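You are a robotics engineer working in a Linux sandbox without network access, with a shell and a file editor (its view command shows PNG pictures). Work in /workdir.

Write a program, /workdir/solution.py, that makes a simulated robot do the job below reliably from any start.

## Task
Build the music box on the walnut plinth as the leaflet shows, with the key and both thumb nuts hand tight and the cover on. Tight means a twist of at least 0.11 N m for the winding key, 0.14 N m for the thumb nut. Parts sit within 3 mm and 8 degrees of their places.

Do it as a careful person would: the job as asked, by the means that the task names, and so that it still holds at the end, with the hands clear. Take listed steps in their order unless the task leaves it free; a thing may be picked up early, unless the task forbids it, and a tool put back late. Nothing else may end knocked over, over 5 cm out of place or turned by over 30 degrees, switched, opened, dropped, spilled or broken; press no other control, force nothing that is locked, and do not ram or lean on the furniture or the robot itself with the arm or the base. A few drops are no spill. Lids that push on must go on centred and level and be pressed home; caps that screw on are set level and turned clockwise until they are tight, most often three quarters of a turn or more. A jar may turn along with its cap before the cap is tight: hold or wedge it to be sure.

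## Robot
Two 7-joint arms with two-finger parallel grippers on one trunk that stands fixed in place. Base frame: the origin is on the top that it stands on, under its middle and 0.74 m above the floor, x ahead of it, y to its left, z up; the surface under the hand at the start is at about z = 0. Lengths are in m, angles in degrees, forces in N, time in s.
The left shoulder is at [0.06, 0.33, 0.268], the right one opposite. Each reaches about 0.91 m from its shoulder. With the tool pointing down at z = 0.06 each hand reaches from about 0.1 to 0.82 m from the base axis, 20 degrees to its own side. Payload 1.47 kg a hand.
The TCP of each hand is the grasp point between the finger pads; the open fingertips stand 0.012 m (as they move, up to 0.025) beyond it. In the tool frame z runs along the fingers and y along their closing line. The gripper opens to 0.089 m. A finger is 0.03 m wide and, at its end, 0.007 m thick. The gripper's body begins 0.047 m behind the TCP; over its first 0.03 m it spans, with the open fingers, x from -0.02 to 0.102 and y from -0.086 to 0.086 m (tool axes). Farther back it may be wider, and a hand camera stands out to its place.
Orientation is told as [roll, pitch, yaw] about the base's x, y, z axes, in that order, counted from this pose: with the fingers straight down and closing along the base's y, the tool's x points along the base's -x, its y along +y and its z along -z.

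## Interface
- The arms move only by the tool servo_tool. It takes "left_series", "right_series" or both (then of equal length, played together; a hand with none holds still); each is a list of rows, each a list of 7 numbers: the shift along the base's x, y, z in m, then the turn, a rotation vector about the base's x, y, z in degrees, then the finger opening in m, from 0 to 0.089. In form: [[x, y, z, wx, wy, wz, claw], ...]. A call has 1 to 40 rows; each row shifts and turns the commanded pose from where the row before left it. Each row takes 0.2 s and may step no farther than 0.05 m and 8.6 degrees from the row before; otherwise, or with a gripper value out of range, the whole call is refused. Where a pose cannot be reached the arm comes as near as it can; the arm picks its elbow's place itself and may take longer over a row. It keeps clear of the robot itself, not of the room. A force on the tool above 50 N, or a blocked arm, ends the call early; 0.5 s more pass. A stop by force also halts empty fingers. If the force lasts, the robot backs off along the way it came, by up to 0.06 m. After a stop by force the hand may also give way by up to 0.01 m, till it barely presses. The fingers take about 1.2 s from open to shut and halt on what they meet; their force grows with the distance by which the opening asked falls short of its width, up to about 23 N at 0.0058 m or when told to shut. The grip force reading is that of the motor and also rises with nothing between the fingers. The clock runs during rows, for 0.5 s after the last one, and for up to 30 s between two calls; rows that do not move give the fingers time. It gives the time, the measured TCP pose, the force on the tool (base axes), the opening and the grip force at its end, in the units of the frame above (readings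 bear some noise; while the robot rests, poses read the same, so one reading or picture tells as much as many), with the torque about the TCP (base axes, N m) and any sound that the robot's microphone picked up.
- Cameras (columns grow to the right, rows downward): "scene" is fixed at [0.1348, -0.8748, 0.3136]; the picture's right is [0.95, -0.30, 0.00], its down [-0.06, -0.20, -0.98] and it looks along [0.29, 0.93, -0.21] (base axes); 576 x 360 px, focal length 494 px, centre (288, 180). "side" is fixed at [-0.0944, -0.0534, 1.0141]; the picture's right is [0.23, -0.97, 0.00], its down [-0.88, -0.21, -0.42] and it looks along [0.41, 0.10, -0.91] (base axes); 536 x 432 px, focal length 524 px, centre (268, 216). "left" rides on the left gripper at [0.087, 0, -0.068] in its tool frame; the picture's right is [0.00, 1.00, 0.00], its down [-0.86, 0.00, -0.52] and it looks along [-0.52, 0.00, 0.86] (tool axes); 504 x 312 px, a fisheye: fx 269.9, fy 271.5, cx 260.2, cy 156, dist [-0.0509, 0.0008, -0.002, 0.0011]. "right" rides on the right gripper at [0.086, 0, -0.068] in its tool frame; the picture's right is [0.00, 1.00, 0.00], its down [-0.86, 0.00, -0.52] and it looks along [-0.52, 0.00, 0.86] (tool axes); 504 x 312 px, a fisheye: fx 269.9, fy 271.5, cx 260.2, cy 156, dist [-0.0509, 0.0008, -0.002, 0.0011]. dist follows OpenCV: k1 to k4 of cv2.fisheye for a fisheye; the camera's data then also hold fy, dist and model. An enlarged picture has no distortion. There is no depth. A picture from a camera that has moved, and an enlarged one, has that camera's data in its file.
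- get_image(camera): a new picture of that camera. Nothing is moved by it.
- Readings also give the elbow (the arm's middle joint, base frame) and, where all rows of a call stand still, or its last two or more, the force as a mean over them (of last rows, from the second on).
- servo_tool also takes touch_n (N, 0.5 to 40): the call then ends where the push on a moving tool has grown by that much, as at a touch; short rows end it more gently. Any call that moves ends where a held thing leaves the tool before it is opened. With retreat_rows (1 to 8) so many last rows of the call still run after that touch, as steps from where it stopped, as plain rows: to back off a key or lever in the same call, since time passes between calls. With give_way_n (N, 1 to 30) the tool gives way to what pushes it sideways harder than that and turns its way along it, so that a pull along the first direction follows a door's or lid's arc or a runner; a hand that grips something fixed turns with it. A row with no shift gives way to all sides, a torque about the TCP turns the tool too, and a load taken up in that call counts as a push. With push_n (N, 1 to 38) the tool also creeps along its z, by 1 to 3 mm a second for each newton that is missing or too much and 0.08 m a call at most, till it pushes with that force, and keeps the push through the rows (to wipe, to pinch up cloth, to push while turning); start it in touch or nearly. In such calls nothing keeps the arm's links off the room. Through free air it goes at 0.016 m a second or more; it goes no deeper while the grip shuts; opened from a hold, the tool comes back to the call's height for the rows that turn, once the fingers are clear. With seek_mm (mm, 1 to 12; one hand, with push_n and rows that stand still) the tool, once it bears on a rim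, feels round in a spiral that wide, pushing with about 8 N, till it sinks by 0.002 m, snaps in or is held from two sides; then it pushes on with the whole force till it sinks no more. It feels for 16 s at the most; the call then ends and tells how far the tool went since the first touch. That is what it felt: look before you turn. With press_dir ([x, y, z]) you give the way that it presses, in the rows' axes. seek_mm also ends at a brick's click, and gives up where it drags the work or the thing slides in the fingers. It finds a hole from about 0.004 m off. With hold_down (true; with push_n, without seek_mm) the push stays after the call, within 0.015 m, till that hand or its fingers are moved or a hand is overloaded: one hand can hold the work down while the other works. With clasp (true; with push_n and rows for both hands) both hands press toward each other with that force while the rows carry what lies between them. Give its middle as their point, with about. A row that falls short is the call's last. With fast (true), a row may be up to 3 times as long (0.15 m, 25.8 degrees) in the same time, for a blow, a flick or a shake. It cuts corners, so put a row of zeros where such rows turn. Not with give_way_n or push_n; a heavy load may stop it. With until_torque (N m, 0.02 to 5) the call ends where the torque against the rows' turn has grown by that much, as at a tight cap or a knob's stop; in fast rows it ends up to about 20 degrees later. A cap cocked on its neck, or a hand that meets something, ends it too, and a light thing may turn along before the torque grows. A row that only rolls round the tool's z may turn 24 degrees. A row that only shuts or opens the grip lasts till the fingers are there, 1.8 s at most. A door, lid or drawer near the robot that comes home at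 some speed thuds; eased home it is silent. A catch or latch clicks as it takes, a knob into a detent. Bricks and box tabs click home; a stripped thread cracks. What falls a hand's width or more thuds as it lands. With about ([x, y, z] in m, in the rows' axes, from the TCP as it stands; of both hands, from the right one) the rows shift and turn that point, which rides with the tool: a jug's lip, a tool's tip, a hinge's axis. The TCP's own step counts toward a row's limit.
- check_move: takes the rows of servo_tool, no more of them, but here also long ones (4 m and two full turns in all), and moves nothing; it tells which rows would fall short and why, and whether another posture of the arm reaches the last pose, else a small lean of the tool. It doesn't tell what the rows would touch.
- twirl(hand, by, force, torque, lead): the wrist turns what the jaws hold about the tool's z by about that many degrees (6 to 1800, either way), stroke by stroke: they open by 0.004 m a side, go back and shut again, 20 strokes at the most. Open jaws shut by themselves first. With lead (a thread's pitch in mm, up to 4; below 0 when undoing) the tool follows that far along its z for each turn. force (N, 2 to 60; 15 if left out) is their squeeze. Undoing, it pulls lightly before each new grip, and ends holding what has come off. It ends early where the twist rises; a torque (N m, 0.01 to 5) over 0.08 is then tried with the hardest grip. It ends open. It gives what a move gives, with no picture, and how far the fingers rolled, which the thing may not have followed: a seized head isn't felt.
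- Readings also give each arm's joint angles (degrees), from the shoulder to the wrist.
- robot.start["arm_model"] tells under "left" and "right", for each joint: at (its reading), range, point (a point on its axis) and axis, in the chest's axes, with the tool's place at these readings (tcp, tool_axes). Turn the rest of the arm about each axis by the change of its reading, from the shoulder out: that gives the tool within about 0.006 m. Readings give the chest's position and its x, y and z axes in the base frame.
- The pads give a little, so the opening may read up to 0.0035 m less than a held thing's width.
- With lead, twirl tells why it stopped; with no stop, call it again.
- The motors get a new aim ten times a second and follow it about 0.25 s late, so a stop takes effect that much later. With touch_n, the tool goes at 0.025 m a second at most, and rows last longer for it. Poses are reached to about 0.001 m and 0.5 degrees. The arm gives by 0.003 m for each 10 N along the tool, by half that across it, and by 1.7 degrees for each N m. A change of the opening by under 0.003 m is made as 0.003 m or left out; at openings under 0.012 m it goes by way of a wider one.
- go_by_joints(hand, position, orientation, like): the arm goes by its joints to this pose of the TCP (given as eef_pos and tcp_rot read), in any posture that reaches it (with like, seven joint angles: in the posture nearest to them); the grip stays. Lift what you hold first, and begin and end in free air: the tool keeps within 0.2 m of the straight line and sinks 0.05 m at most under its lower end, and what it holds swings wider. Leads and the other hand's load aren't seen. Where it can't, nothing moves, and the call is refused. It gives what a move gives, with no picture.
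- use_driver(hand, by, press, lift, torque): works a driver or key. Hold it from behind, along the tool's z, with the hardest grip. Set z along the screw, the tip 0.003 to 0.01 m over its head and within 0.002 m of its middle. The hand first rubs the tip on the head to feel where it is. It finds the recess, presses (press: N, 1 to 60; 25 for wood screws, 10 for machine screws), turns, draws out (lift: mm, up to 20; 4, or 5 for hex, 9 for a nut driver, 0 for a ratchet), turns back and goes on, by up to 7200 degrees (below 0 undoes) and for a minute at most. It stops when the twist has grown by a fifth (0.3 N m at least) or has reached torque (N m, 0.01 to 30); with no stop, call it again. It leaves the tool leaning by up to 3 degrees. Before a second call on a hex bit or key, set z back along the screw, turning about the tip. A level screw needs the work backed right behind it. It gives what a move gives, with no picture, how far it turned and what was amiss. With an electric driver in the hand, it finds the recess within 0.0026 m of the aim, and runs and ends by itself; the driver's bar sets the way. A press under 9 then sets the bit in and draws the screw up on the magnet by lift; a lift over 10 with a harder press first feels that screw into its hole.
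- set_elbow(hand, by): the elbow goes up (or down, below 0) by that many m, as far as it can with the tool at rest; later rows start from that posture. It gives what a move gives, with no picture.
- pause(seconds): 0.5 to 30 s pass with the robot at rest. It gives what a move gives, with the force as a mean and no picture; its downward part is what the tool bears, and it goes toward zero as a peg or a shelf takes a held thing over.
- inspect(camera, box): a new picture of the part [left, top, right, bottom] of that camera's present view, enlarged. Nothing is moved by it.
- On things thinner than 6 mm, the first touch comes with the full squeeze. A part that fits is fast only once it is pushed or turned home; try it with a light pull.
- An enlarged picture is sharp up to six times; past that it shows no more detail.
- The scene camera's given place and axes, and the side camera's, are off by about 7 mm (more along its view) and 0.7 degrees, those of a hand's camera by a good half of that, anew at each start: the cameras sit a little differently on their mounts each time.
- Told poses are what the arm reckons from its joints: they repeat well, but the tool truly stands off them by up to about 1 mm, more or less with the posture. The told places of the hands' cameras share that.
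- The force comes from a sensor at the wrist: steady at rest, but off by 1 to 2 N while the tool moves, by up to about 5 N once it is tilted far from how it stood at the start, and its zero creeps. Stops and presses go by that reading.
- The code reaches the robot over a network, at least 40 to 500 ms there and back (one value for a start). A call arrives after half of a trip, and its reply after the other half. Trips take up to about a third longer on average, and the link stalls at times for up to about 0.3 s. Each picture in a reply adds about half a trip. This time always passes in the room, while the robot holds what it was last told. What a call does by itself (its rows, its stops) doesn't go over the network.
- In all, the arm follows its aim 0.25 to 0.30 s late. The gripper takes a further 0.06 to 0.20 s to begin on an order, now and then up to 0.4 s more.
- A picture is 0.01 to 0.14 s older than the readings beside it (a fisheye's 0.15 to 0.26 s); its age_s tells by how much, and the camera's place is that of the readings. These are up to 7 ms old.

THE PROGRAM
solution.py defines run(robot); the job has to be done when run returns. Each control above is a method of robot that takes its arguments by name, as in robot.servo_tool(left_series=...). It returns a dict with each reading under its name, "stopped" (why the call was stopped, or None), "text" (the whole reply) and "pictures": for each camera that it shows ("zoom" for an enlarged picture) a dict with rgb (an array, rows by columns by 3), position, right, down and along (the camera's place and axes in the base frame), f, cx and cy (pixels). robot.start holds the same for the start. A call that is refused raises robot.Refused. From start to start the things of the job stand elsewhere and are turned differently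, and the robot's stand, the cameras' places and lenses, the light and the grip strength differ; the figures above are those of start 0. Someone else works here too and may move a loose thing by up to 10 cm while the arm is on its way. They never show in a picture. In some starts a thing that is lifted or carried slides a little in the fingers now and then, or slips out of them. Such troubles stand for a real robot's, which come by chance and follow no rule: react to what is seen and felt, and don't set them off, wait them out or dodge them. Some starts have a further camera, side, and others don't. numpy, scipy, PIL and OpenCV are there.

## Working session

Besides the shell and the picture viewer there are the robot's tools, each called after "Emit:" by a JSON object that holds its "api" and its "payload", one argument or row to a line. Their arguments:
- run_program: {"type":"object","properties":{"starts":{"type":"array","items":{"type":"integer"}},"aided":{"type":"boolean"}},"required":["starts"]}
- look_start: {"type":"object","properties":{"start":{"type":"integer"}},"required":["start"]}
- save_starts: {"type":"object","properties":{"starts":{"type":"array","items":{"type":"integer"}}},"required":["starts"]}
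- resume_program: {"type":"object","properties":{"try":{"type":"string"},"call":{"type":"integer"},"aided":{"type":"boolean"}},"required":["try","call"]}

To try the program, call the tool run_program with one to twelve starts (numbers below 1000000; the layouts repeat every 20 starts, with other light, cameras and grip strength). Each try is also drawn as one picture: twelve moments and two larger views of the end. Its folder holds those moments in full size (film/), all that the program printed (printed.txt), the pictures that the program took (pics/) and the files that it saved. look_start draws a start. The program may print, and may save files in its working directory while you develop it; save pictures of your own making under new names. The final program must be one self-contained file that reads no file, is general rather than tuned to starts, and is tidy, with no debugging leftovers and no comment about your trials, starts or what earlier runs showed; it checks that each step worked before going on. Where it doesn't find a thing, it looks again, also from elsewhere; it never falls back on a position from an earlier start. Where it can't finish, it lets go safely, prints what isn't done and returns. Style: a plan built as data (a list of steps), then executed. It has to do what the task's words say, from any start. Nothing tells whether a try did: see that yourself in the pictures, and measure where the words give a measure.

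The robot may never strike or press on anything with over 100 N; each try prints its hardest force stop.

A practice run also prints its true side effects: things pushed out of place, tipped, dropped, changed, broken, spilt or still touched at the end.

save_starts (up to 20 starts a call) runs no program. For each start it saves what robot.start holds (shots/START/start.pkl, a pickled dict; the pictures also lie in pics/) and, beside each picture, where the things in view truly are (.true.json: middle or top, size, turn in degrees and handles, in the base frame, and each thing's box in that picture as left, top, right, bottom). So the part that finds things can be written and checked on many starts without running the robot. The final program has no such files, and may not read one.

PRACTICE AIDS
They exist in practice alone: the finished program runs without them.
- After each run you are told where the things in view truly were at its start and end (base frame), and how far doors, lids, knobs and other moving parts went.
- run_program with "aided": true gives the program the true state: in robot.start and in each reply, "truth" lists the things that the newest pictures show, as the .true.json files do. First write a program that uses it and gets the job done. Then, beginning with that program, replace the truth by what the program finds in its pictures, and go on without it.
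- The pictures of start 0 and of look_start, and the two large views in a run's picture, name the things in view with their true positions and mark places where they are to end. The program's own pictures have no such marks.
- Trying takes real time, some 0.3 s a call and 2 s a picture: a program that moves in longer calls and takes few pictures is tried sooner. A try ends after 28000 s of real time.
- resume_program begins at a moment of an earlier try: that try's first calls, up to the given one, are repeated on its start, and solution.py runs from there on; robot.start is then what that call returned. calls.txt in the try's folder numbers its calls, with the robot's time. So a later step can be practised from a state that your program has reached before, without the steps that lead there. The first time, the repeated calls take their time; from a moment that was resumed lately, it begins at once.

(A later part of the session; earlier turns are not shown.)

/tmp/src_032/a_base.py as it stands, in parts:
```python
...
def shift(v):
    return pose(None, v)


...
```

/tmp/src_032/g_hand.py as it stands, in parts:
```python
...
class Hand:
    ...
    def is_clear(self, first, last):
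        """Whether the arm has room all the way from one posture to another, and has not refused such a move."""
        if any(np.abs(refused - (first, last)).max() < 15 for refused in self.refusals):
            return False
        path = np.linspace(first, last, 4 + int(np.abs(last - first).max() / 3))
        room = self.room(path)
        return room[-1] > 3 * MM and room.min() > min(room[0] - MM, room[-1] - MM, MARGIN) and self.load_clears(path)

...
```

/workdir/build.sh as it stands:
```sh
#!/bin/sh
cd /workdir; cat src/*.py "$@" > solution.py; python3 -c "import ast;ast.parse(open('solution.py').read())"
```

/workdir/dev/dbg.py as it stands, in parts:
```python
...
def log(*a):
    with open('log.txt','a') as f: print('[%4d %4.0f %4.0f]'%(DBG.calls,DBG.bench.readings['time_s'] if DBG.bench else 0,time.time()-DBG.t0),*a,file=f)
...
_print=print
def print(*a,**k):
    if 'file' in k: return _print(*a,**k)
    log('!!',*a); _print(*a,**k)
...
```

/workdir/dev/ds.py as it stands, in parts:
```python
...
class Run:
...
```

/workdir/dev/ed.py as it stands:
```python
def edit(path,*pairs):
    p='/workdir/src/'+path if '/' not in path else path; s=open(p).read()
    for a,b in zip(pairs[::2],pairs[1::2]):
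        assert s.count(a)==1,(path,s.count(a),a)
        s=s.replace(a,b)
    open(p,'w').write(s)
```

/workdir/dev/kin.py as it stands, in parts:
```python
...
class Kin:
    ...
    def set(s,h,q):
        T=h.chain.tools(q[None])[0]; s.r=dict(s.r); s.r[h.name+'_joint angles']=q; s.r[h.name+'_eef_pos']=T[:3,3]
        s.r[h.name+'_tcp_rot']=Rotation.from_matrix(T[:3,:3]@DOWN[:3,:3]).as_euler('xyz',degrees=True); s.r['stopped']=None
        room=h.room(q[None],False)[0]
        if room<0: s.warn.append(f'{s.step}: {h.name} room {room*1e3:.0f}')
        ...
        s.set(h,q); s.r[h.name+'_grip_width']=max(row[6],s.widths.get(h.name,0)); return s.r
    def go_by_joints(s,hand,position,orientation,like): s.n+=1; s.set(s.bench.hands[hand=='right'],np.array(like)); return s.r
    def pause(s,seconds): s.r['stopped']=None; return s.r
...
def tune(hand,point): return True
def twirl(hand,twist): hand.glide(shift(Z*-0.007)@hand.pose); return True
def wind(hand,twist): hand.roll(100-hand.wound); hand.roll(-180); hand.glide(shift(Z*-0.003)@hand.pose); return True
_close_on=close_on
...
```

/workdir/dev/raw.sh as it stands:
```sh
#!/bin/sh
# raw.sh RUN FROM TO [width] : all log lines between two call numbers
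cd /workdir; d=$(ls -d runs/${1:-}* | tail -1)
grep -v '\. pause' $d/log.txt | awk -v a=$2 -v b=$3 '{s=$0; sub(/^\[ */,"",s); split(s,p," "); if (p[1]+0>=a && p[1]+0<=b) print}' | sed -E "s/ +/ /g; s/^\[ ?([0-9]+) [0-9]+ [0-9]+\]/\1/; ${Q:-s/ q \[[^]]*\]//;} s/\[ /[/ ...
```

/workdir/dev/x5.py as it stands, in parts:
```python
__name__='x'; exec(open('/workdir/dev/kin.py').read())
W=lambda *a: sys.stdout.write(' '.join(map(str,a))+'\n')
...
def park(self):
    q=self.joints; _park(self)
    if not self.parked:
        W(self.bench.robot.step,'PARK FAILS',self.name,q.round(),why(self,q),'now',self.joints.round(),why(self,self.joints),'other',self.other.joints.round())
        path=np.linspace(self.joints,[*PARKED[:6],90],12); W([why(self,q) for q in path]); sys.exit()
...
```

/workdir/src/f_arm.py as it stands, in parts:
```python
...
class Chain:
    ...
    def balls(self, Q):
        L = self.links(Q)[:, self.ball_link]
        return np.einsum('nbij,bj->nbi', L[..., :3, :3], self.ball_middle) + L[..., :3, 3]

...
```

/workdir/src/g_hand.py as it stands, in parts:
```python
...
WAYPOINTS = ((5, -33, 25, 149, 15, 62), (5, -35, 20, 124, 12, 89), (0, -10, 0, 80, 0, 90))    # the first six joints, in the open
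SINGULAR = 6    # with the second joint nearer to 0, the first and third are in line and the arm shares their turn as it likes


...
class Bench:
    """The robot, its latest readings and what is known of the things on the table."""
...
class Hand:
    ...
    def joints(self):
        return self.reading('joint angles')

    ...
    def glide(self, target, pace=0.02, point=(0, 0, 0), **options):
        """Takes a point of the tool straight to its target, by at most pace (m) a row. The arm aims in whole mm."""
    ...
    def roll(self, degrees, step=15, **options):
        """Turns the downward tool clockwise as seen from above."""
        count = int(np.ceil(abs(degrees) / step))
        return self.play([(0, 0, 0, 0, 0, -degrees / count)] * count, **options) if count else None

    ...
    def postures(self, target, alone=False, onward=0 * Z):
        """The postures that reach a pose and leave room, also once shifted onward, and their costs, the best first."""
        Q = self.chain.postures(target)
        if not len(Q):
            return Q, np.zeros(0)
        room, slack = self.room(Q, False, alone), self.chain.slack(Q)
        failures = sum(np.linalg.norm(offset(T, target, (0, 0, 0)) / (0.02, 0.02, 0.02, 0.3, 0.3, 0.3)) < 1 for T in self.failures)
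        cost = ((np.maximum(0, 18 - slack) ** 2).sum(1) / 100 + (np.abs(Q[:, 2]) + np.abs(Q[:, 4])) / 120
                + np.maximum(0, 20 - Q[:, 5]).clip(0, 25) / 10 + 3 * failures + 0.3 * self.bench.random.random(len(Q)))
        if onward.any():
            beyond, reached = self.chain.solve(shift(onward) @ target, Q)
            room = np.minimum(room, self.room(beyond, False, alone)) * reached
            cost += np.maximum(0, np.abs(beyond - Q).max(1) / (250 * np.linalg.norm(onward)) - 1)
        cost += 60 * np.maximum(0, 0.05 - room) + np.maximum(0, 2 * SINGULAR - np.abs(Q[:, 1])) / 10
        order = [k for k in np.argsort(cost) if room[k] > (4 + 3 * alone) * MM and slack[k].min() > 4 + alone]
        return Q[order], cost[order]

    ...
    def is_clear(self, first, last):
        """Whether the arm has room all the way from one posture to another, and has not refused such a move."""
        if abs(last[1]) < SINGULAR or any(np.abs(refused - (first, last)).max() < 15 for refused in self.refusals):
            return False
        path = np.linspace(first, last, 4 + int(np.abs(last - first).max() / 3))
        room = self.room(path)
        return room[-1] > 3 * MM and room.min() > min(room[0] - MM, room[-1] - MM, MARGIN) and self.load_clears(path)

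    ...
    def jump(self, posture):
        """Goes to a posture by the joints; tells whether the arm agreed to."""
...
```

```bash
cd /workdir && Q=' ' sh dev/raw.sh 039_start336 644 672 260; echo; sh dev/raw.sh 039_start333 676 697 260 | tail -n 12; echo; Q=' ' sh dev/raw.sh 039_start336 448 456 200
```

```text
645 . go_by r -> [270.8 4.4 159.] [0.0 0.0 150.0] F [-0.6 0.4 0.5] Tz 0.0 w 88.6 q [52 -9 6 139 1 50 87]  
647 STUDY first nut 0.70 [259.1 9.5 50.5] [-0.1 -0.1 0.5] moved 0.4 ERR [0.1 0.5 -0.5] yaw 11 tilt 0/0 [644 647]
647 SEAT first nut [-0.1 0.4 6.] [-0.1 -0.1 -2.6]
647 SEAT first nut [-0.1 0.4 6.] [-0.1 -0.1 -2.6]
648 . go_by r -> [259. 9.5 125.] [-0.2 0.0 -69.9] F [-0.4 0.4 0.8] Tz 0.0 w 88.6 q [141 -29 -79 139 -36 53 -23]  
649 . servo r 1 [0 0 0 0 0 0] -> [258.9 9.4 125.] [-0.2 0.0 -70.0] F [-0.4 0.4 0.7] Tz 0.0 w 31.5 q [141 -29 -79 139 -36 53 -23]  
650 . servo r 4 [0 0 -15. 0 0 0] {t6} -> [259.6 9.2 109.9] [-0.2 0.0 -70.0] F [-0.5 0.3 0.4] Tz 0.0 w 31.5 q [143 -27 -83 140 -36 50 -23]  
652 track first nut 0.75 moved [0.1 -0.4 0.1] [0.1 0 0] ERR [0.3 0.2 -0.4] yaw -59 tilt 0/0
653 . servo r 6 [0 0 -21. 0 0 0] {t6} -> [259.4 9.7 88.5] [-0.2 0.0 -70.0] F [-0.5 0.3 0.5] Tz 0.01 w 31.5 q [149 -26 -90 141 -37 46 -23]  
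655 track first nut 0.76 moved [0.3 0.1 0] [0 0.1 0] ERR [0.6 0.3 -0.3] yaw -59 tilt 0/0
656 . servo r 6 [0 -1. -4. 0 0 0] {t4.0} -> [258.7 8.5 85.1] [-0.2 0.0 -70.0] F [-0.4 0.3 0.5] Tz 0.0 w 31.5 q [149 -26 -91 142 -38 45 -23]  
657 . servo r 1 [1. 1. 0 0 0 0] -> [260 8.9 84.9] [-0.2 0.0 -70.0] F [-0.5 0.4 0.5] Tz 0.0 w 31.5 q [150 -26 -91 141 -38 45 -23]  
658 . servo r 1 [0 0 0 0 0 0] -> [259.7 8.9 84.8] [-0.2 0.0 -70.0] F [-1.8 -0.3 0.7] Tz -0.02 w 21.3 q [150 -26 -91 141 -38 45 -23]  
659 . twirl r {'by': 1440 'torque': 0.25 'lead': 1.0} -> [248.8 8.8 82.7] [0.4 -0.4 79.0] F [-0.4 0.3 0.6] Tz 0.0 w 32.9 q [151 48 -92 140 60 61 119] room 36 fingers rolled: 1111.0 strokes: 7
660 . twirl r {'by': 1440 'torque': 0.25 'lead': 1.0} -> [247.4 8.5 80.3] [0.5 -0.7 58.3] F [-0.5 0.3 0.6] Tz 0.0 w 31.5 q [151 50 -92 141 61 61 139] room 32 fingers rolled: 920.0 strokes: 6
661 . twirl r {'by': 1440 'torque': 0.25 'lead': 1.0} -> [247.5 9. 80.3] [-0.3 -0.6 140.7] F [-0.5 0.3 0.6] Tz 0.0 w 31.5 q [152 34 -90 142 48 49 65]  the twist at the wrist rose to the torque asked for fingers rolled: 152.0 strokes: 3
662 . servo r 1 [0 0 0 0 0 0] -> [247.5 9. 80.3] [-0.3 -0.6 140.7] F [-0.5 0.4 0.6] Tz 0.0 w 31.5 q [152 34 -90 142 48 49 65]  
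663 . servo r 11 [0 0 50 0 0 0] {t12} -> [247.7 8.6 130.2] [-0.3 -0.6 140.7] F [-0.6 0.3 0.5] Tz 0.0 w 31.5 q [160 36 -103 140 44 58 67]  
664 . servo r 6 [0 0 84. 0 0 0] -> [247.1 9.4 214.6] [-0.3 -0.6 140.7] F [-0.6 0.3 0.5] Tz 0.0 w 31.5 q [164 43 -116 132 40 74 67]  
665 . go_by r -> [316. -152.4 361.8] [-0.4 -0.4 137.3] F [-0.5 0.5 0.2] Tz 0.0 w 31.5 q [5 -35 20 124 12 89 64]  
666 . go_by r -> [260.5 11. 154.5] [0.1 0.2 -179.9] F [-0.7 0.5 0.6] Tz 0.01 w 31.5 q [57 -8 2 139 0 49 59]  
667 . servo r 1 [0 0 0 0 0 0] -> [260.5 10.8 154.2] [0.0 0.2 -180.0] F [-0.6 0.5 0.6] Tz 0.0 w 88.9 q [57 -8 2 139 0 49 59]  
670 . go_by r -> [235. 14.4 154.3] [0.1 0.1 -29.9] F [-0.6 0.6 0.6] Tz 0.0 w 88.9 q [90 -11 -26 141 -6 49 -82]  
672 STUDY first nut 0.62 [247.6 9.1 44.8] [0.5 0.3 -38.] moved 1.0 ERR [0.5 0 -0.2] yaw -22 tilt 1/0 [669 672]
672 !SEAT first nut [-11.7 -0.1 0.3] [0.6 -0.1 3.9]

684 . servo r 1 [0 0 1. 0 0 0] -> [291.9 38.7 85.6] [0.1 0.0 118.2] F [0.1 0.2 0.4] Tz 0.01 w 31.4  head pan tilt: [8.3 59.1]
685 . servo r 1 [0 0 0 0 0 0] -> [291.7 38.8 85.6] [0.1 0.0 118.2] F [-0.2 0.2 0.5] Tz 0.01 w 21.8  head pan tilt: [8.3 59.1]
686 . twirl r {'by': 1440 'torque': 0.25 'lead': 1.0} -> [289.2 36.2 85.2] [0.8 0.4 37.7] F [0.0 0.3 -0.2] Tz 0.01 w 32.9  head pan tilt: [8.3 59.1] fingers rolled: 980.0 strokes: 6
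687 . twirl r {'by': 1440 'torque': 0.25 'lead': 1.0} -> [287.8 35.8 83.4] [0.6 0.6 37.1] F [0.0 0.3 0.2] Tz 0.0 w 33.7  head pan tilt: [8.3 59.1] fingers rolled: 900.0 strokes: 6
688 . twirl r {'by': 1440 'torque': 0.25 'lead': 1.0} -> [287.6 35.3 83.4] [0.0 -1.0 162.5] F [0.4 0.2 0.3] Tz 0.01 w 31.4  the twist at the wrist rose to the torque asked for head pan tilt: [8.3 59.1] fingers rolled: 288.0 strokes: 4
689 . servo r 1 [0 0 0 0 0 0] -> [287.6 35.3 83.4] [0.0 -1.0 162.5] F [0.5 0.1 0.1] Tz 0.01 w 31.4  head pan tilt: [8.3 59.1]
690 . servo r 11 [0 0 50 0 0 0] {t12} -> [287.6 35.1 133.6] [0.0 -1.0 162.5] F [0.1 0.1 -0.2] Tz 0.01 w 31.4  head pan tilt: [8.3 59.1]
691 . go_by r -> [294.6 36.4 149.3] [-0.2 0.0 179.8] F [0.2 0.1 0.7] Tz 0.01 w 31.4  head pan tilt: [8.3 59.1]
692 . servo r 1 [0 0 0 0 0 0] -> [294.6 36.3 149.8] [-0.2 0.0 179.8] F [0.2 0.2 0.2] Tz 0.01 w 88.8  head pan tilt: [8.3 59.1]
695 . go_by r -> [280.3 38. 149.5] [0.1 -0.1 -29.9] F [0.6 -0.1 0.2] Tz 0.0 w 88.8  head pan tilt: [8.3 59.1]
697 STUDY second nut 0.67 [287.7 35.3 44.8] [0.1 0 -15.8] moved 4.2 ERR [-0.3 0.3 -0.2] yaw -23 tilt 0/0 [694 697]
697 !SEAT second nut [-3.5 -3.7 0.1] [0.1 0 4.]

449 load governor 0.80 moved [-0.2 0 0.2] [-0.1 -0.3 0.1] ERR [-0.2 -0.5 -1.2] yaw 74 tilt 90/90
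450 . servo r 3 [0 0 26. 0 0 0] -> [192. 23. 71.6] [-0.2 0.3 -150.0] F [-0.6 0.0 -0.3] Tz 0.0 w 25.9 q [67 -1 2 148 0 33 40]  
451 . go_by r -> [300 -20 127.] [-0.1 -44.6 90.1] F [-0.8 -0.1 -0.4] Tz -0.05 w 25.9 q [45 -14 -2 158 87 30 56]  
453 load governor 0.81 moved [-0.3 0 0.2] [-0.1 -0.1 0.1] ERR [0.9 1.2 0.3] yaw -180 tilt 45/45
454 . servo l 1 [0 0 0 0 0 0] -> [448.7 252.4 538.4] [-9.0 -1.6 175.0] F [0.8 -0.4 -0.1] Tz 0.04 w 36.0 q [83 7 -76 60 -2 120 2]  
454 !! While mounting the governor: the left arm finds no free way.
455 . go_by l -> [448.7 252.5 538.4] [-9.0 -1.6 175.0] F [0.8 -0.2 -0.1] Tz 0.04 w 36.0 q [83 7 -76 60 -2 120 2]  
456 . go_by r -> [383.1 -132.6 131.4] [-0.2 0.5 120.1] F [-0.5 0.1 0.0] Tz 0.0 w 25.9 q [30 -9 2 144 0 45 92]  
```

```bash
cd /workdir && ls runs/032_start203 | grep -v "^f0\|^state" ; grep go_by runs/032_start203/calls.txt | head -n 3 | cut -c1-400; cat /tmp/kinA.txt /tmp/kinB.txt
```

```text
calls.txt
film
film.png
log.txt
pics
printed.txt
solution.py
start.pkl
views.pkl
5 7.2 s go_by_joints
6 10.0 s go_by_joints
9 14.1 s go_by_joints
```

```bash
cd /workdir && cat > dev/x21.py <<'EOF'
exec(open('/workdir/dev/ds.py').read())
import re
b=Run('039_start323').bench()
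for d in sorted(glob.glob('runs/03[29]*')):
    rows=[]; step=''
    for l in open(d+'/log.txt'):
        if '] ==' in l: step=l.split('==')[1].strip()
        m=re.search(r'\] \. (go_by|servo|twirl) ([lr]) .*-> \[([^]]*)\].* q \[([^]]*)\]',l)
        if not m: continue
        h=b.hands[m[2]=='r']; q=np.array(m[4].split(),float); out=(h.side*h.chain.balls(q[None])[0,:,1]+h.chain.ball_radius)[h.chain.ball_link>1].max()
        if m[1]=='go_by' or not rows or rows[-1][1]!=m[2]: rows.append([step,m[2],q,out,out,q,np.array(m[3].split(),float),None,False,l[1:5]])
        r=rows[-1]
        if out>r[4]: r[4]=out; r[5]=q
        r[7]=np.array(m[3].split(),float); r[8]|=m[1]=='twirl' or 'until_torque' in l
    for r in rows:
        if r[8] or r[4]-r[3]>0.03 and r[4]>0.42: print(d[5:],r[9],r[0][:22].ljust(22),r[1],r[2][:6].astype(int),'%.3f -> %.3f'%(r[3],r[4]),r[5][:6].astype(int),'drift',np.round(r[7]-r[6])[:2] if r[8] else '')
EOF
OMP_NUM_THREADS=1 python3 dev/x21.py | sed -E 's/ +/ /g'
cat > dev/r2.py <<'EOF'
def run(robot):
    bench=Bench(robot); h=bench.hands[0]; bench.hands[1].park()
    for q2 in (0,2,4,-2,-4):
        for q3 in (0,20,-45,80,-80):
            for q in (np.array([5,-35,20,124,12,89,0.]),np.array([-q3*-1*-1+25+0.,q2,q3,115,0,65,0])):
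                q[0]=q[0] if q[1]==-35 else 35-q3
                ok=h.jump(q)
            _print(q.astype(int),ok,np.round(h.joints-q).astype(int))
EOF
./build.sh dev/dbg.py dev/r2.py
```

```text
032_start200 242 mounting the winding k r [ 39 -3 -6 145 82 39] 0.428 -> 0.485 [ 32 -18 -11 150 63 48] drift 
032_start200 276 tightening the winding l [ 39 -3 8 139 1 44] 0.405 -> 0.405 [ 39 -3 8 139 1 44] drift [ 1. -0.]
032_start200 546 tightening the first t r [ 46 -2 8 138 0 44] 0.391 -> 0.392 [ 32 -3 22 138 2 44] drift [-1. 0.]
032_start200 621 tightening the second r [ 50 -11 1 147 0 44] 0.432 -> 0.432 [ 50 -11 1 147 0 44] drift [-0. 0.]
032_start203 274 tightening the winding r [ 58 -24 1 158 1 46] 0.480 -> 0.480 [ 58 -24 1 158 1 46] drift [1. 1.]
032_start203 572 tightening the first t r [ 61 -36 1 166 1 50] 0.529 -> 0.529 [ 61 -36 1 166 1 50] drift [0. 0.]
032_start203 653 tightening the second r [ 96 -64 -44 171 -41 71] 0.637 -> 0.637 [ 96 -64 -44 171 -41 71] drift [-3. 9.]
032_start207 235 mounting the winding k l [ 99 -5 -67 146 87 40] 0.445 -> 0.526 [ 82 -20 -56 151 67 33] drift 
032_start207 272 tightening the winding r [ 50 -4 2 140 0 44] 0.403 -> 0.403 [ 50 -4 2 140 0 44] drift [1. 1.]
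032_start207 605 tightening the first t r [ 48 -14 3 150 1 44] 0.443 -> 0.443 [ 48 -14 3 150 1 44] drift [-1. 1.]
032_start207 686 tightening the second r [ 26 -22 20 156 11 46] 0.448 -> 0.448 [ 26 -22 20 156 11 46] drift [-0. 1.]
032_start211 238 mounting the winding k r [119 -24 -86 147 79 24] 0.517 -> 0.580 [ 79 -31 -59 154 53 33] drift 
032_start211 272 tightening the winding l [ 64 3 0 131 0 46] 0.353 -> 0.359 [ 27 3 37 131 -3 46] drift [1. 0.]
032_start211 558 tightening the first t r [ 64 -30 -12 162 -8 48] 0.523 -> 0.523 [ 64 -30 -12 162 -8 48] drift [0. 0.]
032_start211 638 tightening the second r [ 14 -48 36 168 30 58] 0.450 -> 0.475 [ 20 -46 28 168 25 57] drift [0. 1.]
032_start216 330 mounting the winding k r [ 40 -2 -9 146 88 43] 0.428 -> 0.484 [ 33 -16 -14 151 69 50] drift 
032_start216 366 tightening the winding l [ 54 -10 -3 146 -1 44] 0.430 -> 0.430 [ 54 -10 -3 146 -1 44] drift [ 2. -0.]
032_start219 245 mounting the winding k l [ 35 -4 -1 145 74 36] 0.429 -> 0.480 [ 28 -19 -5 149 56 46] drift 
032_start219 282 tightening the winding r [ 50 -18 4 154 2 44] 0.455 -> 0.455 [ 50 -18 4 154 2 44] drift [0. 0.]
032_start219 438 mounting the governor r [ 10 25 1 144 102 90] 0.429 -> 0.479 [ 1 5 -7 151 86 95] drift 
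032_start219 562 mounting the governor r [116 -18 -80 148 66 21] 0.492 -> 0.566 [ 74 -29 -51 153 37 32] drift 
032_start219 701 tightening the first t r [ 51 -30 2 162 2 47] 0.505 -> 0.505 [ 51 -30 2 162 2 47] drift [-0. -0.]
032_start219 779 tightening the second r [ 42 -40 4 169 3 52] 0.532 -> 0.532 [ 42 -40 4 169 3 52] drift [-1. -1.]
032_start219 1440 mounting the cover l [ 46 8 2 104 -20 91] 0.365 -> 0.489 [ 14 28 -26 20 -22 126] drift 
039_start327 340 mounting the winding k r [ 20 -15 20 158 97 42] 0.434 -> 0.470 [ 12 -34 11 165 75 56] drift 
039_start327 375 tightening the winding l [-39 -36 88 132 44 58] 0.278 -> 0.383 [-53 0 107 134 -1 46] drift [2. 1.]
039_start327 647 tightening the first t r [ 50 -14 1 150 0 44] 0.444 -> 0.444 [ 50 -14 1 150 0 44] drift [1. 1.]
039_start327 750 tightening the second r [ 46 -22 0 157 0 45] 0.479 -> 0.479 [ 46 -22 0 157 0 45] drift [ 2. -1.]
039_start329 272 tightening the winding r [145 33 -96 136 41 55] 0.292 -> 0.396 [ 46 -3 7 138 0 45] drift [-0. 2.]
039_start329 544 tightening the first t r [ -3 -21 58 146 24 47] 0.376 -> 0.392 [ 7 -16 48 146 18 47] drift [-0. 1.]
039_start329 621 tightening the second r [ 54 -21 0 156 0 45] 0.471 -> 0.471 [ 54 -21 0 156 0 45] drift [-1. -1.]
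039_start333 234 mounting the winding k r [ 18 -15 22 158 98 44] 0.432 -> 0.470 [ 12 -34 11 165 76 57] drift 
039_start333 268 tightening the winding l [ 38 -16 -1 152 0 44] 0.463 -> 0.463 [ 38 -16 -1 152 0 44] drift [ 1. -1.]
039_start333 573 tightening the first t r [ 59 10 1 123 -1 47] 0.330 -> 0.338 [ 42 10 19 124 -3 47] drift [-1. -0.]
039_start333 674 tightening the second r [137 12 -80 132 16 47] 0.336 -> 0.377 [ 86 0 -28 133 2 47] drift [-4. -4.]
039_start336 241 mounting the winding k r [ 18 -15 22 158 98 43] 0.432 -> 0.470 [ 12 -34 11 165 76 56] drift 
039_start336 274 tightening the winding l [-10 -19 61 145 23 47] 0.371 -> 0.408 [ 15 -13 35 145 10 46] drift [-0. 0.]
039_start336 507 mounting the governor r [ 42 -14 1 158 88 31] 0.451 -> 0.520 [ 32 -35 -4 165 59 43] drift 
039_start336 648 tightening the first t r [141 -29 -79 139 -36 53] 0.453 -> 0.453 [141 -29 -79 139 -36 53] drift [-12. -0.]
039_start336 763 mounting the second th l [ 50 17 -37 148 106 93] 0.381 -> 0.469 [ 41 3 -46 151 86 92] drift 
039_start336 801 tightening the second r [ 54 -16 4 152 2 44] 0.444 -> 0.444 [ 54 -16 4 152 2 44] drift [0. 0.]
039_start339 243 mounting the winding k r [ 50 -37 27 173 24 43] 0.492 -> 0.528 [ 48 -46 24 169 21 56] drift 
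039_start339 308 tightening the winding r [ 51 -18 2 153 1 44] 0.458 -> 0.458 [ 51 -18 2 153 1 44] drift [-0. -0.]
039_start339 570 tightening the first t r [ 52 -30 1 162 1 47] 0.506 -> 0.506 [ 52 -30 1 162 1 47] drift [ 0. -0.]
039_start339 652 tightening the second r [ 38 -40 9 169 7 52] 0.521 -> 0.521 [ 38 -40 9 169 7 52] drift [-0. -1.]
```

Emit:
{"api": "run_program", "payload": {
  "starts": [13],
  "aided": true
}}

```text
start 13: the program ran to its end; ended at 107 s after 51 calls; force stops 0; side effects: none; picture: runs/040_start13/film.png
truly, at the start (base frame, m): walnut plinth middle [0.316, 0.073, 0.03], turned -95.0 degrees; bedplate middle [0.403, 0.36, 0.028], turned 34.0 degrees; spring barrel middle [0.244, 0.388, 0.016], turned 52.0 degrees; pinned cylinder middle [0.359, -0.086, 0.019], turned -61.0 degrees; fan governor middle [0.189, 0.338, 0.017], turned 103.0 degrees; steel comb middle [0.335, -0.242, 0.021], turned -89.0 degrees; clear cover middle [0.476, -0.24, 0.046], turned -24.0 degrees; winding key middle [0.345, 0.262, 0.013], turned -47.0 degrees; thumb nut middle [0.254, -0.176, 0.017], turned -22.0 degrees; thumb nut middle [0.27, -0.226, 0.017], turned -89.0 degrees; movement board middle [0.331, 0.329, 0.009], turned -83.0 degrees; cover board middle [0.354, -0.184, 0.016], turned -89.0 degrees; music box leaflet middle [0.613, 0.093, 0.133], turned -91.0 degrees; pen pot middle [0.65, 0.58, 0.049], turned -70.0 degrees
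truly, at the end (base frame, m): walnut plinth middle [0.316, 0.073, 0.03], turned -95.0 degrees; bedplate middle [0.403, 0.36, 0.028], turned 34.0 degrees; spring barrel middle [0.244, 0.388, 0.016], turned 52.0 degrees; pinned cylinder middle [0.359, -0.086, 0.019], turned -61.0 degrees; fan governor middle [0.189, 0.338, 0.017], turned 103.0 degrees; steel comb middle [0.335, -0.242, 0.021], turned -89.0 degrees; clear cover middle [0.476, -0.24, 0.046], turned -24.0 degrees; winding key middle [0.345, 0.262, 0.013], turned -47.0 degrees; thumb nut middle [0.254, -0.176, 0.017], turned -22.0 degrees; thumb nut middle [0.27, -0.226, 0.017], turned -89.0 degrees; music box leaflet middle [0.613, 0.093, 0.133], turned -91.0 degrees; cover board middle [0.354, -0.184, 0.016], turned -89.0 degrees; movement board middle [0.331, 0.329, 0.009], turned -83.0 degrees
[ 35   0   0 115   0  65   0] True [-3  0  3  0  0  0  0]
[ 15   0  20 115   0  65   0] True [-2  0  2  0  0  0  0]
[ 80   0 -45 115   0  65   0] True [-12   0  12   0   0   0   0]
[-45   0  80 115   0  65   0] True [-4  2  5  0 -2  0  2]
[115   0 -80 115   0  65   0] True [-14   0  14   0   0   0   0]
[ 35   2   0 115   0  65   0] True [-5  0  5  0  0  0  0]
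[ 15   2  20 115   0  65   0] True [-1  0  1  0  0  0  0]
[ 80   2 -45 115   0  65   0] True [-15   0  15   0  -1   0   0]
[-45   2  80 115   0  65   0] True [ 9 -1 -9  0  0  0  0]
[115   2 -80 115   0  65   0] True [-12  -1  13   0  -1   0   1]
[ 35   4   0 115   0  65   0] True [-7  0  7  0 -1  0  0]
[ 15   4  20 115   0  65   0] True [-1  0  2  0  0  0  0]
[ 80   4 -45 115   0  65   0] True [-12   0  12   0  -1   0   1]
[-45   4  80 115   0  65   0] True [ 5 -1 -6  0  1  0 -1]
[115   4 -80 115   0  65   0] True [-6 -1  7  0 -1  0  1]
[ 35  -2   0 115   0  65   0] True [-2  0  2  0  0  0  0]
[ 15  -2  20 115   0  65   0] True [-1  0  1  0  0  0  0]
[ 80  -2 -45 115   0  65   0] True [-7  0  7  0  0  0  0]
[-45  -2  80 115   0  65   0] True [ 6  1 -5  0 -1  0  1]
[115  -2 -80 115   0  65   0] True [-9  1  8  0  1  0 -1]
[ 35  -4   0 115   0  65   0] True [-2  0  2  0  0  0  0]
[ 15  -4  20 115   0  65   0] True [-1  0  1  0  0  0  0]
[ 80  -4 -45 115   0  65   0] True [-6  1  6  0  1  0  0]
[-45  -4  80 115   0  65   0] True [ 3  2 -2  0 -2  0  1]
[115  -4 -80 115   0  65   0] True [-6  2  6  0  2  0 -2]
```

```bash
cd /workdir && cat /tmp/kinA.txt /tmp/kinB.txt; pkill -f dev/kin.py; python3 - <<'EOF'
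exec(open('/workdir/dev/ed.py').read())
edit('g_hand.py','''SINGULAR = 6    # with the second joint nearer to 0, the first and third are in line and the arm shares their turn as it likes
''','','''        cost += 60 * np.maximum(0, 0.05 - room) + np.maximum(0, 2 * SINGULAR - np.abs(Q[:, 1])) / 10
''','''        cost += 60 * np.maximum(0, 0.05 - room)
''','''        if abs(last[1]) < SINGULAR or any(np.abs''','''        if any(np.abs''')
s=open('dev/kin.py').read()
s=s.replace("s.set(s.bench.hands[hand=='right'],np.array(like)); return s.r","s.set(s.bench.hands[hand=='right'],np.array(like)); return s.r")
s=s.replace("def wind(hand,twist): hand.roll(100-hand.wound); hand.roll(-180); hand.glide(shift(Z*-0.003)@hand.pose); return True","def wind(hand,twist): hand.bench.robot.plans.append(hand.name[0]+str(hand.joints[:5].round().astype(int).tolist()).replace(' ','')); hand.glide(shift(Z*-0.003)@hand.pose); return True")
s=s.replace("def twirl(hand,twist): hand.glide(shift(Z*-0.007)@hand.pose); return True","def twirl(hand,twist): hand.bench.robot.plans.append(hand.name[0]+str(hand.joints[:5].round().astype(int).tolist()).replace(' ','')); hand.glide(shift(Z*-0.007)@hand.pose); return True")
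open('dev/kin.py','w').write(s)
EOF
grep -n SINGULAR src/*; export OMP_NUM_THREADS=1; (python3 dev/kin.py 3 6 10 11 18 2 5 7 9 > /tmp/kinA.txt 2>&1 &) ; (python3 dev/kin.py 12 13 16 0 4 14 17 1 8 > /tmp/kinB.txt 2>&1 &); sleep 560; cat /tmp/kinA.txt /tmp/kinB.txt
```

```text
12 171s bedp:l0l0(1s) barr:r8r8(59s) key:r0l0*(31s) cyli:r0r0(0s) gove:r0r0(10s) comb:r0r0(1s) nut:r8r8(10s) nut:r15r15(19s) cove:r0r0(2s)
3 440s bedp:r0r0(1s) barr:r8r8(33s) key:r0r0(0s) r[59,-17,0,161,0] cyli:l0l0(24s) cyli:l0l0(20s) gove:r15r15(16s) gove:r15r15(36s) gove:l15l15(52s) gove:r15r15(54s) gove:l15l15(54s) gove:r15r15(56s) gove:l15l15(57s)
     While mounting the cylinder: the left arm finds no free way.
     While mounting the governor: the right arm finds no free way.
     While mounting the governor: the right arm finds no free way.
     While mounting the governor: the left arm finds no free way.
     While mounting the governor: the right arm finds no free way.
     While mounting the governor: the left arm finds no free way.
     While mounting the governor: the right arm finds no free way.
     While mounting the governor: the left arm finds no free way.
     FAILED mounting the governor
6 93s bedp:l0l0(0s) bedp:l0l0(0s) barr:l15l15(13s) key:l10r0*(12s) r[52,-8,0,153,0] cyli:r0r0(0s) gove:r0r0(11s) comb:r0r0(1s) nut:r15r15(3s) r[51,-18,0,162,0] nut:r15r15(9s) r[44,-27,0,168,0] cove:r0r0(0s)
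     While mounting the bedplate: the left arm finds no free way.
     mounting the cylinder: left glide falls short [-66.  -5. 146.  21.  10. 101.  -3.]
12 114s bedp:l0l0(1s) barr:r8r8(51s) key:r0l0*(14s) l[44,-3,0,147,0] cyli:r0r0(0s) gove:r0r0(8s) comb:r0r0(0s) nut:r8r8(3s) r[56,6,0,136,0] nut:r8r8(7s) r[53,-1,0,144,0] cove:r0r0(0s)
13 98s bedp:l0l0(4s) barr:l8l8(15s) key:l1r0*(10s) l[37,-10,0,155,0] cyli:l0l0(2s) gove:NONE(33s) gove:r0r0(1s) comb:r0r0(0s) nut:r0r0(2s) r[83,15,-23,125,9] nut:r8r8(2s) r[58,7,0,135,0] cove:r0r0(0s)
     While mounting the governor: the governor has to be taken from another place.
16 129s bedp:l0l0(0s) barr:r8r8(43s) key:r0l0*(10s) l[51,-4,0,148,0] cyli:l0l0(10s) gove:NONE(7s) gove:r0l0*(14s) comb:r0r0(1s) nut:r8r8(4s) r[60,0,0,144,0] nut:r23r23(11s) r[57,-9,0,153,0] cove:r0r0(0s)
     While mounting the governor: the governor has to be taken from another place.
0 75s bedp:l0l0(0s) barr:r0r0(18s) key:r8l0*(11s) l[46,2,0,141,0] cyli:r0r0(0s) gove:r0r0(11s) comb:r0r0(1s) nut:r8r8(4s) r[54,3,0,139,0] nut:r15r15(6s) r[51,-5,0,149,0] cove:r0r0(0s)
```

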